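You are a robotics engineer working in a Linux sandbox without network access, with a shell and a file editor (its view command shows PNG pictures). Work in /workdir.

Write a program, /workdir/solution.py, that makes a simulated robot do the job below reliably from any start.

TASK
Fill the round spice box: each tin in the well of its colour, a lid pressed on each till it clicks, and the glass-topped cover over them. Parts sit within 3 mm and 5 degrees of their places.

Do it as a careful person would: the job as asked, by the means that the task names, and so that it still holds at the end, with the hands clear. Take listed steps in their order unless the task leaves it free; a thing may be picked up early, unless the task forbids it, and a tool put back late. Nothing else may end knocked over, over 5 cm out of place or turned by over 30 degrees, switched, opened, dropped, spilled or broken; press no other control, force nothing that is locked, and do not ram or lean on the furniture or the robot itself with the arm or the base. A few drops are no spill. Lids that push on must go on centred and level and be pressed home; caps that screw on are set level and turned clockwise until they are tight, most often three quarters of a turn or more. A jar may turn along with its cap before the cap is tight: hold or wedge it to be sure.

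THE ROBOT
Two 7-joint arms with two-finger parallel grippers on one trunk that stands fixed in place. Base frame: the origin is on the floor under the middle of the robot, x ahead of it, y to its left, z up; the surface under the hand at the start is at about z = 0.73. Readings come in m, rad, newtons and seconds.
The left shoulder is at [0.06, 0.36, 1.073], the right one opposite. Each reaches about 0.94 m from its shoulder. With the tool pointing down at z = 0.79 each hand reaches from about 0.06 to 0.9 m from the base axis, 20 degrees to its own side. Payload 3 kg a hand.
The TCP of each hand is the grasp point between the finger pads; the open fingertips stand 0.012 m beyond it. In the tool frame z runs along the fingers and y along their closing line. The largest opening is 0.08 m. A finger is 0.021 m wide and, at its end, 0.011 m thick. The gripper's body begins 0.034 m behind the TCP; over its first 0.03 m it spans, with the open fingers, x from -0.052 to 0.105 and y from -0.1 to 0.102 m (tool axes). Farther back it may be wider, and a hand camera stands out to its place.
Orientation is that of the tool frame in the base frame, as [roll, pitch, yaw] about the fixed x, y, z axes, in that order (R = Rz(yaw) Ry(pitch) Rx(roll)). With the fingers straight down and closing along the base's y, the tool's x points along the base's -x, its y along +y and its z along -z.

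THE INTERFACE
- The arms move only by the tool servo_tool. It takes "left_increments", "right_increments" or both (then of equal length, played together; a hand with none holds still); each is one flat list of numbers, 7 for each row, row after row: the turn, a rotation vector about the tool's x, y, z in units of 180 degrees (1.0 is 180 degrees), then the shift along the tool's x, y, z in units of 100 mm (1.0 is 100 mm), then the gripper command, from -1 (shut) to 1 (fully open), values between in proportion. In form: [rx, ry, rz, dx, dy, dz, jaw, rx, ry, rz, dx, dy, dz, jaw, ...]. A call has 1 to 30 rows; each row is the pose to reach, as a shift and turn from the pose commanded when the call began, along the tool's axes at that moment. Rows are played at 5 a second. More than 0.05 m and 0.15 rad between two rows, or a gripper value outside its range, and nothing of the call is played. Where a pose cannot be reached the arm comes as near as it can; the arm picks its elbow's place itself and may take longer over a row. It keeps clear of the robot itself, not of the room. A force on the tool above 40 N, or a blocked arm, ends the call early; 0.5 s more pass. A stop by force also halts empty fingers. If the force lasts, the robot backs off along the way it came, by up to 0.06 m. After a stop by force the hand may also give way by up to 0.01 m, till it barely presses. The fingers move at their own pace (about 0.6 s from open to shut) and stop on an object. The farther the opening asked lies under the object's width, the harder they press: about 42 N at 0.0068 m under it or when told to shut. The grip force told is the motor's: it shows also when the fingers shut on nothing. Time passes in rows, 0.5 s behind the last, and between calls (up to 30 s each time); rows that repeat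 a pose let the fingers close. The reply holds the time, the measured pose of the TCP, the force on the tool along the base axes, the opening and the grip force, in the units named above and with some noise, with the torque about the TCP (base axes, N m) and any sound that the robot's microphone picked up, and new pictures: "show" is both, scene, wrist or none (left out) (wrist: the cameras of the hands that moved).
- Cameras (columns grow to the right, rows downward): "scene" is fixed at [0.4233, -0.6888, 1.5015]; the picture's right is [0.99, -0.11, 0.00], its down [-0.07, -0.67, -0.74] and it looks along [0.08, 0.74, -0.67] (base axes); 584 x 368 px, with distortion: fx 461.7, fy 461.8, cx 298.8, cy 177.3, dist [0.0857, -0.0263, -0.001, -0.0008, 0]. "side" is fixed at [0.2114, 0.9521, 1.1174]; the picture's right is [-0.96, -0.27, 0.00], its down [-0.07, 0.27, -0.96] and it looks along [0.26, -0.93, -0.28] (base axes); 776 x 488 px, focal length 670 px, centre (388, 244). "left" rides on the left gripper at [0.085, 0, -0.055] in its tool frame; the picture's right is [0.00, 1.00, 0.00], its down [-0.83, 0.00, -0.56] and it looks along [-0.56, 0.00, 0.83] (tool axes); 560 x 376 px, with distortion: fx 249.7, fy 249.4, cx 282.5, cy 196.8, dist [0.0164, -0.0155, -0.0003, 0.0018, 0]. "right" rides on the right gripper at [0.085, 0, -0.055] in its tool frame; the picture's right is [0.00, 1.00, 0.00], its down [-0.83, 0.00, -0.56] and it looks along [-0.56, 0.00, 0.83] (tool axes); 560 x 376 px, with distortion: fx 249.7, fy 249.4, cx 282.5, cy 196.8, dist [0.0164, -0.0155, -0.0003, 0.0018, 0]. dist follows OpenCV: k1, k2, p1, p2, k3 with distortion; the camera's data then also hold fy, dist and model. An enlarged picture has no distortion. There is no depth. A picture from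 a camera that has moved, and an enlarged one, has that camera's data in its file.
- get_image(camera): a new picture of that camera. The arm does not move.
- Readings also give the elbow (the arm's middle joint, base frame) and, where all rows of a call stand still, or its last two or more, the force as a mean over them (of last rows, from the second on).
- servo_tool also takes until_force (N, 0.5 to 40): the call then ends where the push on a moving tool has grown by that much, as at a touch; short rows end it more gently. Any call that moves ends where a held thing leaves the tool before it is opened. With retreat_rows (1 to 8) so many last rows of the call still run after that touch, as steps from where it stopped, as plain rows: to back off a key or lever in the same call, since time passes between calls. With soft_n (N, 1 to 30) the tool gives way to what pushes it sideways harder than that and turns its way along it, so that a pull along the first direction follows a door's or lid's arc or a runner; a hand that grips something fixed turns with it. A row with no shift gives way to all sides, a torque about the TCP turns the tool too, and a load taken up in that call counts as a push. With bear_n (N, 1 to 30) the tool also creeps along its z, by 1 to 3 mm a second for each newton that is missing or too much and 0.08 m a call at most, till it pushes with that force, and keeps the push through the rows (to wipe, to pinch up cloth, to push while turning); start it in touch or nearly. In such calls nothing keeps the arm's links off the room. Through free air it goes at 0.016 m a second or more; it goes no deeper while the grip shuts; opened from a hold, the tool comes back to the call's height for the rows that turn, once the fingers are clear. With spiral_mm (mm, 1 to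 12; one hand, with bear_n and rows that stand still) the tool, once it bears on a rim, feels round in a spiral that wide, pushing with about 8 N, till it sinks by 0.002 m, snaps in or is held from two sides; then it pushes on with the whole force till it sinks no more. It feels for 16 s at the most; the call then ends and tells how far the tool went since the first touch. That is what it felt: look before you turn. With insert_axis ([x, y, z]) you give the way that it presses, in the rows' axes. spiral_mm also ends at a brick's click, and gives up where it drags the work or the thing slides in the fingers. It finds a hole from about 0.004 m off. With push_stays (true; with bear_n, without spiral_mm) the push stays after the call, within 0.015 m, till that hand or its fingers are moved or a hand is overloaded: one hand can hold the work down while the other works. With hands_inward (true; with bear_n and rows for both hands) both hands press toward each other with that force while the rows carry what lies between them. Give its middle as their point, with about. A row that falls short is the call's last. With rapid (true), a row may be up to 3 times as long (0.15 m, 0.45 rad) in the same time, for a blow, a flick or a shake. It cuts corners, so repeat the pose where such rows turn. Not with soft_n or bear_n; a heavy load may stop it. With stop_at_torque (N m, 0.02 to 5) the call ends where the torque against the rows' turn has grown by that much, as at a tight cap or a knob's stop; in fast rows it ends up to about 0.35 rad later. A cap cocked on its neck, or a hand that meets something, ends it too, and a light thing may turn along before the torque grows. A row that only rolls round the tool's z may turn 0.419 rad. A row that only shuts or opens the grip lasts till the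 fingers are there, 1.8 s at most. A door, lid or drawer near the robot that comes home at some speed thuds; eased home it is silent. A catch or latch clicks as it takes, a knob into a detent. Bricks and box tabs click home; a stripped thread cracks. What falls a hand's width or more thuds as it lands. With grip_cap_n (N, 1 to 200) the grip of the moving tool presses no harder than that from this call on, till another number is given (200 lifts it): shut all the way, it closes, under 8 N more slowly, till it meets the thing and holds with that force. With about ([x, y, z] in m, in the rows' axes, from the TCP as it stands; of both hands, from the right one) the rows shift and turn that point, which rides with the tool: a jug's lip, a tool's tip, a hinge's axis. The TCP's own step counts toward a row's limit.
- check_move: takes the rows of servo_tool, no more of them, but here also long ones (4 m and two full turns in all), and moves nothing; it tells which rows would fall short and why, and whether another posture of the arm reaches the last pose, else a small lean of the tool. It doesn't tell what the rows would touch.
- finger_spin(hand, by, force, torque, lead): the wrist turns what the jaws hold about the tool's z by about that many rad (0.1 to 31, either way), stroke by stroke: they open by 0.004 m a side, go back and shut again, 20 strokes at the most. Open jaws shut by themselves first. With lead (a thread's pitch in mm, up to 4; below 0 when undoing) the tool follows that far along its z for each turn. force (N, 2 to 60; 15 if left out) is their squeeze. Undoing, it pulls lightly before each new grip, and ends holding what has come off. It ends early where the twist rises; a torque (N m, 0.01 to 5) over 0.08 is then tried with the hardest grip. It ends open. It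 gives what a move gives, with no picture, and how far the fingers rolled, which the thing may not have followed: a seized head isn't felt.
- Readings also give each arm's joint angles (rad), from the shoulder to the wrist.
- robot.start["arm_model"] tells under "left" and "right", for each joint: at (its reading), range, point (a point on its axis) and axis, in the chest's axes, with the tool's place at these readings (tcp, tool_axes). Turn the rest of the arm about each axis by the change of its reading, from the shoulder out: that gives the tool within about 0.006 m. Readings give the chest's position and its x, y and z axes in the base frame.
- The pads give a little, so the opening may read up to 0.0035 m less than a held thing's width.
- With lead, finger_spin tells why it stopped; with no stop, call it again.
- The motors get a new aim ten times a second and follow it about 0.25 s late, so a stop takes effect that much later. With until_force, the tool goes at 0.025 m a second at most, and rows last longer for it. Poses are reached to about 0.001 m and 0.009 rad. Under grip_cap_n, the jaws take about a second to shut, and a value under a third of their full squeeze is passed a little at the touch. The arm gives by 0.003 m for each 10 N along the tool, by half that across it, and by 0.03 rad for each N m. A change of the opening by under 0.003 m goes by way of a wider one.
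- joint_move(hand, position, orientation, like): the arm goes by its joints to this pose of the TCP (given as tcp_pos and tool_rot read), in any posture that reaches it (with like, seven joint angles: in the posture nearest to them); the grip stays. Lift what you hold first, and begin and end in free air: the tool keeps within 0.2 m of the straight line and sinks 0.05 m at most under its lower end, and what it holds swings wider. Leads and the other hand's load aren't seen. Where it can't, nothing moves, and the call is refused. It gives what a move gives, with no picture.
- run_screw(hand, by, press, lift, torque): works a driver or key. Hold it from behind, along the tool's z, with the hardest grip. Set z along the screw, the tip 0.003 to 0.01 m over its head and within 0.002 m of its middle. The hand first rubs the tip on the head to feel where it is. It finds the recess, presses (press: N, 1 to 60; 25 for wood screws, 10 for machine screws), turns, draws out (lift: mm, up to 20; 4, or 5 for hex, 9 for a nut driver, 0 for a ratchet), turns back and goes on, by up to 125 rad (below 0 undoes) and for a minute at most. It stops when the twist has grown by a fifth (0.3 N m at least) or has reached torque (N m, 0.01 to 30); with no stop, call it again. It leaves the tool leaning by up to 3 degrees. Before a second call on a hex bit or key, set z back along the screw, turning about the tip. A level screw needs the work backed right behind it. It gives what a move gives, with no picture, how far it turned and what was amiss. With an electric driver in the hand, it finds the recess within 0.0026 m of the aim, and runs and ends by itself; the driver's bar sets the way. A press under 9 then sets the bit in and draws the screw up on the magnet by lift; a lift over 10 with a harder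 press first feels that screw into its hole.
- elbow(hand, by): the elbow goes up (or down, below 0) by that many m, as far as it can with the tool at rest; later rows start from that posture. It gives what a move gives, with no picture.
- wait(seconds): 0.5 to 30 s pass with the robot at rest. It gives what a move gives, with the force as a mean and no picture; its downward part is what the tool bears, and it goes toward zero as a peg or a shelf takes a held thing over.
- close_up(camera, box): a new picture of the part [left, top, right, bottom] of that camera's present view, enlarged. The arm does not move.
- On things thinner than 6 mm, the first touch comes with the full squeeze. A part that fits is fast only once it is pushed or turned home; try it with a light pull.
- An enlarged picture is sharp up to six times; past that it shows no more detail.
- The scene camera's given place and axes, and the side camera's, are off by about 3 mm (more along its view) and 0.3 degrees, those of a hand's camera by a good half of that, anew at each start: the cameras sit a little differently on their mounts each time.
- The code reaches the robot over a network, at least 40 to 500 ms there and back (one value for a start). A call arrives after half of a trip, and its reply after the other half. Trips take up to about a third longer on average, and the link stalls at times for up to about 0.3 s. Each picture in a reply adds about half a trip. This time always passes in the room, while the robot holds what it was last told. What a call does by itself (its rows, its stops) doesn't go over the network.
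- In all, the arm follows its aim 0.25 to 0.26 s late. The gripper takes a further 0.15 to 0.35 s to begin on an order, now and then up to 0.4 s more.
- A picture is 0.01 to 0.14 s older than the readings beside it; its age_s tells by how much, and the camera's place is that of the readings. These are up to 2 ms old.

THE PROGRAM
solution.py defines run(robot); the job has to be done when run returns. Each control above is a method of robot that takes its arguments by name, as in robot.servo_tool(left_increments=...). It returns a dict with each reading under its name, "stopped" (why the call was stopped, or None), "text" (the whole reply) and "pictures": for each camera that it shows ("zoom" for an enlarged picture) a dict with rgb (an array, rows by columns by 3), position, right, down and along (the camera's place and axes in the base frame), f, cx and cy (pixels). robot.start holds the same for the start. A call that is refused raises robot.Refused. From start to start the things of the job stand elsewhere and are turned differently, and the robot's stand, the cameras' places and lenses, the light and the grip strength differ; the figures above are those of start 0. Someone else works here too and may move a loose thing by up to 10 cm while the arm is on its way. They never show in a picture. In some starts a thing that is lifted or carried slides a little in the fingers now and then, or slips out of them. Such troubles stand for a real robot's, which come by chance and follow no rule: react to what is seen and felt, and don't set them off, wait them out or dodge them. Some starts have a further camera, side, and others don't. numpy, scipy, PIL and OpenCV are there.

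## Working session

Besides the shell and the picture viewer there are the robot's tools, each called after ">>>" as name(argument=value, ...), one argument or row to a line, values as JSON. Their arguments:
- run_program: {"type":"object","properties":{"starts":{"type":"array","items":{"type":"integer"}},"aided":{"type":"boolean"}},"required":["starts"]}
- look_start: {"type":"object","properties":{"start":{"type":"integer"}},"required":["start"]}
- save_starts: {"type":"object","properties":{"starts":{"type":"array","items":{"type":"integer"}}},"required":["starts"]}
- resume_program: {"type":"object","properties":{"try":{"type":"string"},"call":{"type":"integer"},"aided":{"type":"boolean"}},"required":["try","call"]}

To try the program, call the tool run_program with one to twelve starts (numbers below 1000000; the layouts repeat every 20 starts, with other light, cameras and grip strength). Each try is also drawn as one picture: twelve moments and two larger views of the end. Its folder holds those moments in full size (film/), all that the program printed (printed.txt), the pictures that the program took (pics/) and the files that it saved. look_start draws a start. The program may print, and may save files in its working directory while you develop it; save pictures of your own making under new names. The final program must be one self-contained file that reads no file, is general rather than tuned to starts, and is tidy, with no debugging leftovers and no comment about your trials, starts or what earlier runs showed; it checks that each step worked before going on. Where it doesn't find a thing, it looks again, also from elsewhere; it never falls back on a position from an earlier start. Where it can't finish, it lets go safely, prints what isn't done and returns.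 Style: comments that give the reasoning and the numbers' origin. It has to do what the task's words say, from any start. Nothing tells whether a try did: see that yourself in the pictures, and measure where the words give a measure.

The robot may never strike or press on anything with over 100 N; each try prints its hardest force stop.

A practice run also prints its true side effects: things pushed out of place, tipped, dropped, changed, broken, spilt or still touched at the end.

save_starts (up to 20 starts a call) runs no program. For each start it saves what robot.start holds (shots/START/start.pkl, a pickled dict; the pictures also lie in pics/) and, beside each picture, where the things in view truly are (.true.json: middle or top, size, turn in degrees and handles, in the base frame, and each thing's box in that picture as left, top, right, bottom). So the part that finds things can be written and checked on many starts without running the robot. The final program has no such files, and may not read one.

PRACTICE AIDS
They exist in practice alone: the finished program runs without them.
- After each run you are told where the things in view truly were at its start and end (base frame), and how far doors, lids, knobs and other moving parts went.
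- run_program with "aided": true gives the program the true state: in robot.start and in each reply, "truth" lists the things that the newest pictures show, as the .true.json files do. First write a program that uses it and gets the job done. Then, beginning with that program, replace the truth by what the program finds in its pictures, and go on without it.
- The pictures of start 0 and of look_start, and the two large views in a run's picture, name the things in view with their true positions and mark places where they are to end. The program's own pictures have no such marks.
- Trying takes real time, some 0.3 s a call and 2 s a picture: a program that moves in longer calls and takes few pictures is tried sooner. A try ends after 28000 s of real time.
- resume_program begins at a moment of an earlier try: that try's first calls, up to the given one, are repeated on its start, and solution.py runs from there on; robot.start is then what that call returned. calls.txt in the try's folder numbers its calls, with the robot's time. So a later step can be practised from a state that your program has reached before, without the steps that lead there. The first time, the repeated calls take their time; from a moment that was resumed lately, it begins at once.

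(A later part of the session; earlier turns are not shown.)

>>> run_program(
  starts=[120,121,122,123,124,125,126,127,128,129],
  aided=false,
)

```text
start 120: the program ran to its end; ended at 715 s after 355 calls; force stops 0; side effects: none; picture: runs/020_start120/film.png
truly, at the start (base frame, m): round spice block middle [0.453, 0.077, 0.745], turned -86.0 degrees; green cardamom tin middle [0.443, 0.251, 0.752], turned -119.0 degrees; red cloves tin middle [0.712, 0.35, 0.752], turned -90.0 degrees; yellow ginger tin middle [0.378, 0.341, 0.752], turned -121.0 degrees; blue cinnamon tin middle [0.539, 0.274, 0.752], turned -157.0 degrees; white pepper tin middle [0.353, 0.245, 0.752], turned 54.0 degrees; purple fennel tin middle [0.455, 0.328, 0.752], turned -72.0 degrees; black nutmeg tin middle [0.539, 0.359, 0.752], turned 20.0 degrees; glass-topped cover middle [0.429, -0.168, 0.768], turned -94.0 degrees; window lid middle [0.635, 0.271, 0.736], turned 105.0 degrees; window lid middle [0.623, 0.18, 0.736], turned 126.0 degrees; window lid middle [0.635, 0.365, 0.736], turned -9.0 degrees; window lid middle [0.641, 0.016, 0.736], turned 103.0 degrees; window lid middle [0.613, -0.062, 0.736], turned 96.0 degrees; window lid middle [0.752, -0.253, 0.736], turned -86.0 degrees; window lid middle [0.669, -0.213, 0.736], turned 12.0 degrees
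truly, at the end (base frame, m): round spice block middle [0.453, 0.077, 0.745], turned -86.0 degrees; green cardamom tin middle [0.452, 0.078, 0.764], turned -120.0 degrees; red cloves tin middle [0.458, 0.01, 0.764], turned -30.0 degrees; yellow ginger tin middle [0.514, 0.048, 0.764], turned -149.0 degrees; blue cinnamon tin middle [0.509, 0.116, 0.764], turned -156.0 degrees; white pepper tin middle [0.447, 0.145, 0.764], turned 84.0 degrees; purple fennel tin middle [0.392, 0.107, 0.764], turned -101.0 degrees; black nutmeg tin middle [0.397, 0.039, 0.764], turned 20.0 degrees; glass-topped cover middle [0.453, 0.078, 0.79], turned -94.0 degrees; window lid middle [0.447, 0.145, 0.784], turned 70.0 degrees; window lid middle [0.509, 0.116, 0.784], turned 156.0 degrees; window lid middle [0.452, 0.078, 0.784], turned -35.0 degrees; window lid middle [0.392, 0.107, 0.784], turned 124.0 degrees; window lid middle [0.514, 0.048, 0.784], turned 67.0 degrees; window lid middle [0.458, 0.01, 0.784], turned -106.0 degrees; window lid middle [0.397, 0.039, 0.784], turned 98.0 degrees
Looking again: the lid slipped out of the left hand
Looking again: the cover slipped out of the right hand

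start 121: the program ran to its end; ended at 578 s after 290 calls; force stops 0; side effects: none; picture: runs/020_start121/film.png
truly, at the start (base frame, m): round spice block middle [0.465, -0.014, 0.745], turned -94.0 degrees; green cardamom tin middle [0.456, 0.15, 0.752], turned -125.0 degrees; red cloves tin middle [0.61, 0.242, 0.752], turned 26.0 degrees; yellow ginger tin middle [0.364, 0.264, 0.752], turned -171.0 degrees; blue cinnamon tin middle [0.532, 0.153, 0.752], turned -75.0 degrees; white pepper tin middle [0.358, 0.186, 0.752], turned -53.0 degrees; purple fennel tin middle [0.453, 0.241, 0.752], turned -66.0 degrees; black nutmeg tin middle [0.532, 0.261, 0.752], turned 52.0 degrees; glass-topped cover middle [0.433, -0.287, 0.768], turned -113.0 degrees; window lid middle [0.616, 0.145, 0.736], turned -98.0 degrees; window lid middle [0.645, 0.07, 0.736], turned 168.0 degrees; window lid middle [0.652, -0.011, 0.736], turned 77.0 degrees; window lid middle [0.636, -0.101, 0.736], turned 79.0 degrees; window lid middle [0.626, -0.181, 0.736], turned 95.0 degrees; window lid middle [0.621, -0.257, 0.736], turned 99.0 degrees; window lid middle [0.642, -0.337, 0.736], turned 40.0 degrees
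truly, at the end (base frame, m): round spice block middle [0.465, -0.014, 0.745], turned -94.0 degrees; green cardamom tin middle [0.465, -0.014, 0.764], turned -124.0 degrees; red cloves tin middle [0.461, -0.082, 0.764], turned 56.0 degrees; yellow ginger tin middle [0.521, -0.053, 0.764], turned -176.0 degrees; blue cinnamon tin middle [0.527, 0.015, 0.764], turned -75.0 degrees; white pepper tin middle [0.47, 0.053, 0.764], turned -29.0 degrees; purple fennel tin middle [0.41, 0.024, 0.764], turned -65.0 degrees; black nutmeg tin middle [0.404, -0.044, 0.764], turned 52.0 degrees; glass-topped cover middle [0.465, -0.015, 0.79], turned -113.0 degrees; window lid middle [0.465, -0.014, 0.784], turned -74.0 degrees; window lid middle [0.47, 0.053, 0.784], turned -162.0 degrees; window lid middle [0.41, 0.024, 0.784], turned 97.0 degrees; window lid middle [0.527, 0.015, 0.784], turned 44.0 degrees; window lid middle [0.404, -0.044, 0.784], turned 101.0 degrees; window lid middle [0.521, -0.053, 0.784], turned 124.0 degrees; window lid middle [0.461, -0.082, 0.784], turned 10.0 degrees

start 122: the program ran to its end; ended at 633 s after 290 calls; force stops 0; side effects: none; picture: runs/020_start122/film.png
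truly, at the start (base frame, m): round spice block middle [0.451, 0.079, 0.745], turned -93.0 degrees; green cardamom tin middle [0.458, 0.245, 0.752], turned -120.0 degrees; red cloves tin middle [0.73, 0.364, 0.752], turned 63.0 degrees; yellow ginger tin middle [0.361, 0.35, 0.752], turned -131.0 degrees; blue cinnamon tin middle [0.544, 0.24, 0.752], turned -74.0 degrees; white pepper tin middle [0.377, 0.256, 0.752], turned -88.0 degrees; purple fennel tin middle [0.459, 0.331, 0.752], turned 169.0 degrees; black nutmeg tin middle [0.572, 0.313, 0.752], turned 102.0 degrees; glass-topped cover middle [0.469, -0.157, 0.768], turned -89.0 degrees; window lid middle [0.626, 0.239, 0.736], turned 75.0 degrees; window lid middle [0.618, 0.16, 0.736], turned 104.0 degrees; window lid middle [0.621, 0.078, 0.736], turned 89.0 degrees; window lid middle [0.63, 0.007, 0.736], turned 90.0 degrees; window lid middle [0.626, -0.082, 0.736], turned 92.0 degrees; window lid middle [0.628, -0.204, 0.736], turned 97.0 degrees; window lid middle [0.733, -0.229, 0.736], turned 136.0 degrees
truly, at the end (base frame, m): round spice block middle [0.451, 0.079, 0.745], turned -93.0 degrees; green cardamom tin middle [0.45, 0.078, 0.764], turned -120.0 degrees; red cloves tin middle [0.446, 0.01, 0.764], turned 119.0 degrees; yellow ginger tin middle [0.507, 0.041, 0.764], turned -161.0 degrees; blue cinnamon tin middle [0.511, 0.108, 0.764], turned -74.0 degrees; white pepper tin middle [0.454, 0.146, 0.764], turned -88.0 degrees; purple fennel tin middle [0.394, 0.116, 0.764], turned 129.0 degrees; black nutmeg tin middle [0.39, 0.048, 0.764], turned 102.0 degrees; glass-topped cover middle [0.45, 0.078, 0.79], turned -89.0 degrees; window lid middle [0.45, 0.078, 0.784], turned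 100.0 degrees; window lid middle [0.454, 0.146, 0.784], turned 69.0 degrees; window lid middle [0.394, 0.116, 0.784], turned 88.0 degrees; window lid middle [0.511, 0.108, 0.784], turned 54.0 degrees; window lid middle [0.39, 0.048, 0.784], turned 112.0 degrees; window lid middle [0.507, 0.041, 0.784], turned 132.0 degrees; window lid middle [0.446, 0.01, 0.784], turned 42.0 degrees

start 123: the program ran to its end; ended at 573 s after 314 calls; force stops 0; side effects: none; picture: runs/020_start123/film.png
truly, at the start (base frame, m): round spice block middle [0.388, 0.035, 0.745], turned -84.0 degrees; green cardamom tin middle [0.407, 0.236, 0.752], turned -116.0 degrees; red cloves tin middle [0.644, 0.275, 0.752], turned -10.0 degrees; yellow ginger tin middle [0.319, 0.289, 0.752], turned -113.0 degrees; blue cinnamon tin middle [0.493, 0.197, 0.752], turned -87.0 degrees; white pepper tin middle [0.309, 0.199, 0.752], turned -65.0 degrees; purple fennel tin middle [0.403, 0.308, 0.752], turned -89.0 degrees; black nutmeg tin middle [0.518, 0.275, 0.752], turned -65.0 degrees; glass-topped cover middle [0.402, -0.223, 0.768], turned -86.0 degrees; window lid middle [0.585, 0.193, 0.736], turned 102.0 degrees; window lid middle [0.556, 0.111, 0.736], turned 88.0 degrees; window lid middle [0.587, 0.041, 0.736], turned 94.0 degrees; window lid middle [0.555, -0.034, 0.736], turned 100.0 degrees; window lid middle [0.581, -0.299, 0.736], turned -116.0 degrees; window lid middle [0.576, -0.143, 0.736], turned 95.0 degrees; window lid middle [0.685, -0.284, 0.736], turned 49.0 degrees
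truly, at the end (base frame, m): round spice block middle [0.388, 0.036, 0.745], turned -84.0 degrees; green cardamom tin middle [0.388, 0.036, 0.764], turned -116.0 degrees; red cloves tin middle [0.395, -0.032, 0.764], turned -19.0 degrees; yellow ginger tin middle [0.45, 0.008, 0.764], turned -137.0 degrees; blue cinnamon tin middle [0.443, 0.076, 0.764], turned -87.0 degrees; white pepper tin middle [0.381, 0.104, 0.764], turned -90.0 degrees; purple fennel tin middle [0.326, 0.064, 0.764], turned -119.0 degrees; black nutmeg tin middle [0.333, -0.004, 0.764], turned -65.0 degrees; glass-topped cover middle [0.388, 0.037, 0.79], turned -86.0 degrees; window lid middle [0.388, 0.036, 0.784], turned 78.0 degrees; window lid middle [0.381, 0.104, 0.784], turned 74.0 degrees; window lid middle [0.443, 0.076, 0.784], turned 74.0 degrees; window lid middle [0.326, 0.064, 0.784], turned 60.0 degrees; window lid middle [0.395, -0.032, 0.784], turned -80.0 degrees; window lid middle [0.45, 0.008, 0.784], turned 70.0 degrees; window lid middle [0.333, -0.004, 0.784], turned 3.0 degrees

start 124: the program ran to its end; ended at 580 s after 292 calls; force stops 0; side effects: none; picture: runs/020_start124/film.png
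truly, at the start (base frame, m): round spice block middle [0.405, -0.029, 0.745], turned -92.0 degrees; green cardamom tin middle [0.513, 0.132, 0.752], turned -9.0 degrees; red cloves tin middle [0.569, 0.228, 0.752], turned -108.0 degrees; yellow ginger tin middle [0.277, 0.222, 0.752], turned -153.0 degrees; blue cinnamon tin middle [0.652, 0.252, 0.752], turned -140.0 degrees; white pepper tin middle [0.373, 0.143, 0.752], turned 51.0 degrees; purple fennel tin middle [0.37, 0.231, 0.752], turned -74.0 degrees; black nutmeg tin middle [0.448, 0.233, 0.752], turned -71.0 degrees; glass-topped cover middle [0.392, -0.271, 0.768], turned -89.0 degrees; window lid middle [0.602, 0.138, 0.736], turned 88.0 degrees; window lid middle [0.565, 0.06, 0.736], turned 76.0 degrees; window lid middle [0.575, -0.021, 0.736], turned 96.0 degrees; window lid middle [0.573, -0.104, 0.736], turned 83.0 degrees; window lid middle [0.59, -0.18, 0.736], turned 83.0 degrees; window lid middle [0.578, -0.261, 0.736], turned 71.0 degrees; window lid middle [0.581, -0.37, 0.736], turned 151.0 degrees
truly, at the end (base frame, m): round spice block middle [0.405, -0.029, 0.745], turned -92.0 degrees; green cardamom tin middle [0.404, -0.029, 0.764], turned -7.0 degrees; red cloves tin middle [0.402, -0.097, 0.764], turned -73.0 degrees; yellow ginger tin middle [0.462, -0.064, 0.764], turned 167.0 degrees; blue cinnamon tin middle [0.464, 0.003, 0.764], turned -139.0 degrees; white pepper tin middle [0.407, 0.039, 0.764], turned 51.0 degrees; purple fennel tin middle [0.347, 0.007, 0.764], turned -113.0 degrees; black nutmeg tin middle [0.344, -0.061, 0.764], turned -72.0 degrees; glass-topped cover middle [0.404, -0.029, 0.79], turned -89.0 degrees; window lid middle [0.404, -0.029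, 0.784], turned 117.0 degrees; window lid middle [0.407, 0.039, 0.784], turned 106.0 degrees; window lid middle [0.347, 0.007, 0.784], turned 122.0 degrees; window lid middle [0.464, 0.003, 0.784], turned 99.0 degrees; window lid middle [0.344, -0.061, 0.784], turned 112.0 degrees; window lid middle [0.462, -0.064, 0.784], turned 38.0 degrees; window lid middle [0.402, -0.097, 0.784], turned 127.0 degrees

start 125: the program ran to its end; ended at 690 s after 346 calls; force stops 0; side effects: none; picture: runs/020_start125/film.png
truly, at the start (base frame, m): round spice block middle [0.502, 0.04, 0.745], turned -87.0 degrees; green cardamom tin middle [0.502, 0.197, 0.752], turned -109.0 degrees; red cloves tin middle [0.811, 0.252, 0.752], turned 10.0 degrees; yellow ginger tin middle [0.424, 0.309, 0.752], turned 114.0 degrees; blue cinnamon tin middle [0.602, 0.199, 0.752], turned -88.0 degrees; white pepper tin middle [0.422, 0.231, 0.752], turned 146.0 degrees; purple fennel tin middle [0.514, 0.284, 0.752], turned -96.0 degrees; black nutmeg tin middle [0.662, 0.295, 0.752], turned -62.0 degrees; glass-topped cover middle [0.479, -0.216, 0.768], turned 172.0 degrees; window lid middle [0.682, 0.192, 0.736], turned 96.0 degrees; window lid middle [0.661, 0.109, 0.736], turned 82.0 degrees; window lid middle [0.658, 0.034, 0.736], turned 95.0 degrees; window lid middle [0.673, -0.062, 0.736], turned 91.0 degrees; window lid middle [0.662, -0.146, 0.736], turned -125.0 degrees; window lid middle [0.824, -0.261, 0.736], turned 172.0 degrees; window lid middle [0.664, -0.293, 0.736], turned 120.0 degrees
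truly, at the end (base frame, m): round spice block middle [0.502, 0.04, 0.745], turned -87.0 degrees; green cardamom tin middle [0.502, 0.04, 0.764], turned -108.0 degrees; red cloves tin middle [0.506, -0.028, 0.764], turned -2.0 degrees; yellow ginger tin middle [0.563, 0.01, 0.764], turned 49.0 degrees; blue cinnamon tin middle [0.559, 0.078, 0.764], turned -88.0 degrees; white pepper tin middle [0.498, 0.109, 0.764], turned 146.0 degrees; purple fennel tin middle [0.442, 0.071, 0.764], turned -127.0 degrees; black nutmeg tin middle [0.445, 0.003, 0.764], turned -62.0 degrees; glass-topped cover middle [0.501, 0.04, 0.79], turned 172.0 degrees; window lid middle [0.502, 0.04, 0.784], turned 71.0 degrees; window lid middle [0.498, 0.109, 0.784], turned 92.0 degrees; window lid middle [0.559, 0.078, 0.784], turned 75.0 degrees; window lid middle [0.442, 0.071, 0.784], turned 121.0 degrees; window lid middle [0.563, 0.01, 0.784], turned -155.0 degrees; window lid middle [0.445, 0.003, 0.784], turned 117.0 degrees; window lid middle [0.506, -0.028, 0.784], turned 155.0 degrees
Looking again: the tin slipped out of the left hand

start 126: the program ran to its end; ended at 746 s after 325 calls; force stops 0; side effects: none; picture: runs/020_start126/film.png
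truly, at the start (base frame, m): round spice block middle [0.4, -0.026, 0.745], turned -92.0 degrees; green cardamom tin middle [0.64, 0.24, 0.752], turned -169.0 degrees; red cloves tin middle [0.568, 0.237, 0.752], turned -111.0 degrees; yellow ginger tin middle [0.308, 0.217, 0.752], turned -94.0 degrees; blue cinnamon tin middle [0.496, 0.134, 0.752], turned 32.0 degrees; white pepper tin middle [0.337, 0.132, 0.752], turned 112.0 degrees; purple fennel tin middle [0.393, 0.238, 0.752], turned -69.0 degrees; black nutmeg tin middle [0.479, 0.228, 0.752], turned -47.0 degrees; glass-topped cover middle [0.371, -0.267, 0.768], turned -95.0 degrees; window lid middle [0.58, 0.139, 0.736], turned 84.0 degrees; window lid middle [0.58, 0.069, 0.736], turned 90.0 degrees; window lid middle [0.591, 0.002, 0.736], turned 2.0 degrees; window lid middle [0.571, -0.072, 0.736], turned 3.0 degrees; window lid middle [0.586, -0.176, 0.736], turned -115.0 degrees; window lid middle [0.592, -0.281, 0.736], turned 88.0 degrees; window lid middle [0.556, -0.359, 0.736], turned -179.0 degrees
truly, at the end (base frame, m): round spice block middle [0.4, -0.026, 0.745], turned -92.0 degrees; green cardamom tin middle [0.401, -0.027, 0.764], turned -168.0 degrees; red cloves tin middle [0.399, -0.095, 0.764], turned -75.0 degrees; yellow ginger tin middle [0.458, -0.062, 0.764], turned -103.0 degrees; blue cinnamon tin middle [0.46, 0.005, 0.764], turned 31.0 degrees; white pepper tin middle [0.403, 0.041, 0.764], turned 112.0 degrees; purple fennel tin middle [0.343, 0.009, 0.764], turned -103.0 degrees; black nutmeg tin middle [0.341, -0.059, 0.764], turned -46.0 degrees; glass-topped cover middle [0.4, -0.027, 0.79], turned -95.0 degrees; window lid middle [0.401, -0.027, 0.784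], turned 86.0 degrees; window lid middle [0.403, 0.041, 0.784], turned 85.0 degrees; window lid middle [0.343, 0.009, 0.784], turned -47.0 degrees; window lid middle [0.46, 0.005, 0.784], turned -46.0 degrees; window lid middle [0.341, -0.059, 0.784], turned -82.0 degrees; window lid middle [0.458, -0.062, 0.784], turned 53.0 degrees; window lid middle [0.399, -0.095, 0.784], turned -141.0 degrees
Looking again: a tin is no longer where it was seen

start 127: the program ran to its end; ended at 679 s after 334 calls; force stops 0; side effects: none; picture: runs/020_start127/film.png
truly, at the start (base frame, m): round spice block middle [0.41, -0.02, 0.745], turned -90.0 degrees; green cardamom tin middle [0.56, 0.232, 0.752], turned -151.0 degrees; red cloves tin middle [0.661, 0.213, 0.752], turned 126.0 degrees; yellow ginger tin middle [0.309, 0.21, 0.752], turned 66.0 degrees; blue cinnamon tin middle [0.42, 0.163, 0.752], turned -70.0 degrees; white pepper tin middle [0.323, 0.129, 0.752], turned -24.0 degrees; purple fennel tin middle [0.392, 0.249, 0.752], turned 29.0 degrees; black nutmeg tin middle [0.47, 0.249, 0.752], turned -22.0 degrees; glass-topped cover middle [0.388, -0.272, 0.768], turned -91.0 degrees; window lid middle [0.516, 0.142, 0.736], turned -178.0 degrees; window lid middle [0.575, 0.023, 0.736], turned 169.0 degrees; window lid middle [0.58, -0.163, 0.736], turned 88.0 degrees; window lid middle [0.584, -0.073, 0.736], turned 139.0 degrees; window lid middle [0.658, -0.316, 0.736], turned 104.0 degrees; window lid middle [0.57, -0.241, 0.736], turned 82.0 degrees; window lid middle [0.573, -0.319, 0.736], turned 82.0 degrees
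truly, at the end (base frame, m): round spice block middle [0.41, -0.02, 0.745], turned -90.0 degrees; green cardamom tin middle [0.41, -0.019, 0.764], turned -151.0 degrees; red cloves tin middle [0.41, -0.088, 0.764], turned -158.0 degrees; yellow ginger tin middle [0.47, -0.054, 0.764], turned 59.0 degrees; blue cinnamon tin middle [0.469, 0.015, 0.764], turned -69.0 degrees; white pepper tin middle [0.41, 0.048, 0.764], turned -24.0 degrees; purple fennel tin middle [0.351, 0.014, 0.764], turned -6.0 degrees; black nutmeg tin middle [0.351, -0.054, 0.764], turned -22.0 degrees; glass-topped cover middle [0.41, -0.02, 0.79], turned -91.0 degrees; window lid middle [0.41, -0.019, 0.784], turned 162.0 degrees; window lid middle [0.41, 0.048, 0.784], turned -156.0 degrees; window lid middle [0.351, 0.014, 0.784], turned 119.0 degrees; window lid middle [0.469, 0.015, 0.784], turned 149.0 degrees; window lid middle [0.351, -0.054, 0.784], turned 70.0 degrees; window lid middle [0.47, -0.054, 0.784], turned 167.0 degrees; window lid middle [0.41, -0.088, 0.784], turned 112.0 degrees
Looking again: the tin slipped out of the left hand

start 128: the program ran to its end; ended at 643 s after 327 calls; force stops 0; side effects: none; picture: runs/020_start128/film.png
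truly, at the start (base frame, m): round spice block middle [0.56, -0.054, 0.745], turned -89.0 degrees; green cardamom tin middle [0.684, 0.206, 0.752], turned 177.0 degrees; red cloves tin middle [0.76, 0.201, 0.752], turned 51.0 degrees; yellow ginger tin middle [0.453, 0.206, 0.752], turned -154.0 degrees; blue cinnamon tin middle [0.637, 0.1, 0.752], turned -90.0 degrees; white pepper tin middle [0.417, 0.105, 0.752], turned -9.0 degrees; purple fennel tin middle [0.608, 0.215, 0.752], turned 168.0 degrees; black nutmeg tin middle [0.534, 0.112, 0.752], turned -147.0 degrees; glass-topped cover middle [0.554, -0.29, 0.768], turned -93.0 degrees; window lid middle [0.724, 0.123, 0.736], turned -89.0 degrees; window lid middle [0.742, 0.031, 0.736], turned 96.0 degrees; window lid middle [0.73, -0.056, 0.736], turned 84.0 degrees; window lid middle [0.71, -0.132, 0.736], turned 86.0 degrees; window lid middle [0.733, -0.23, 0.736], turned 118.0 degrees; window lid middle [0.719, -0.374, 0.736], turned -120.0 degrees; window lid middle [0.847, -0.357, 0.736], turned 164.0 degrees
truly, at the end (base frame, m): round spice block middle [0.56, -0.054, 0.745], turned -89.0 degrees; green cardamom tin middle [0.56, -0.053, 0.764], turned 176.0 degrees; red cloves tin middle [0.562, -0.122, 0.764], turned 85.0 degrees; yellow ginger tin middle [0.62, -0.086, 0.764], turned 171.0 degrees; blue cinnamon tin middle [0.619, -0.019, 0.764], turned -90.0 degrees; white pepper tin middle [0.56, 0.014, 0.764], turned -9.0 degrees; purple fennel tin middle [0.501, -0.021, 0.764], turned 133.0 degrees; black nutmeg tin middle [0.502, -0.088, 0.764], turned -148.0 degrees; glass-topped cover middle [0.56, -0.055, 0.79], turned -93.0 degrees; window lid middle [0.56, -0.053, 0.784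], turned -119.0 degrees; window lid middle [0.56, 0.014, 0.784], turned 62.0 degrees; window lid middle [0.619, -0.019, 0.784], turned 59.0 degrees; window lid middle [0.501, -0.021, 0.784], turned 55.0 degrees; window lid middle [0.62, -0.086, 0.784], turned 33.0 degrees; window lid middle [0.562, -0.122, 0.784], turned -30.0 degrees; window lid middle [0.502, -0.088, 0.784], turned 124.0 degrees
Looking again: the block is no longer where it was

start 129: the program ran to its end; ended at 609 s after 318 calls; force stops 0; side effects: none; picture: runs/020_start129/film.png
truly, at the start (base frame, m): round spice block middle [0.51, 0.08, 0.745], turned -90.0 degrees; green cardamom tin middle [0.442, 0.255, 0.752], turned -94.0 degrees; red cloves tin middle [0.663, 0.329, 0.752], turned -107.0 degrees; yellow ginger tin middle [0.414, 0.319, 0.752], turned -90.0 degrees; blue cinnamon tin middle [0.613, 0.258, 0.752], turned -3.0 degrees; white pepper tin middle [0.682, 0.249, 0.752], turned -85.0 degrees; purple fennel tin middle [0.5, 0.323, 0.752], turned -103.0 degrees; black nutmeg tin middle [0.587, 0.328, 0.752], turned -63.0 degrees; glass-topped cover middle [0.524, -0.175, 0.768], turned -86.0 degrees; window lid middle [0.792, 0.325, 0.736], turned -18.0 degrees; window lid middle [0.667, 0.173, 0.736], turned 87.0 degrees; window lid middle [0.684, 0.104, 0.736], turned 88.0 degrees; window lid middle [0.673, 0.018, 0.736], turned 82.0 degrees; window lid middle [0.688, -0.066, 0.736], turned 87.0 degrees; window lid middle [0.696, -0.14, 0.736], turned 97.0 degrees; window lid middle [0.706, -0.25, 0.736], turned -160.0 degrees
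truly, at the end (base frame, m): round spice block middle [0.51, 0.08, 0.745], turned -90.0 degrees; green cardamom tin middle [0.51, 0.079, 0.764], turned -96.0 degrees; red cloves tin middle [0.51, 0.012, 0.764], turned -62.0 degrees; yellow ginger tin middle [0.568, 0.046, 0.764], turned -125.0 degrees; blue cinnamon tin middle [0.569, 0.114, 0.764], turned -3.0 degrees; white pepper tin middle [0.51, 0.148, 0.764], turned -85.0 degrees; purple fennel tin middle [0.451, 0.114, 0.764], turned -137.0 degrees; black nutmeg tin middle [0.45, 0.046, 0.764], turned -63.0 degrees; glass-topped cover middle [0.509, 0.08, 0.79], turned -86.0 degrees; window lid middle [0.51, 0.079, 0.784], turned -22.0 degrees; window lid middle [0.51, 0.148, 0.784], turned 62.0 degrees; window lid middle [0.569, 0.114, 0.784], turned 63.0 degrees; window lid middle [0.451, 0.114, 0.784], turned 97.0 degrees; window lid middle [0.568, 0.046, 0.784], turned 22.0 degrees; window lid middle [0.45, 0.046, 0.784], turned 116.0 degrees; window lid middle [0.51, 0.012, 0.784], turned 170.0 degrees
Looking again: the hand touched something beside a lid
```

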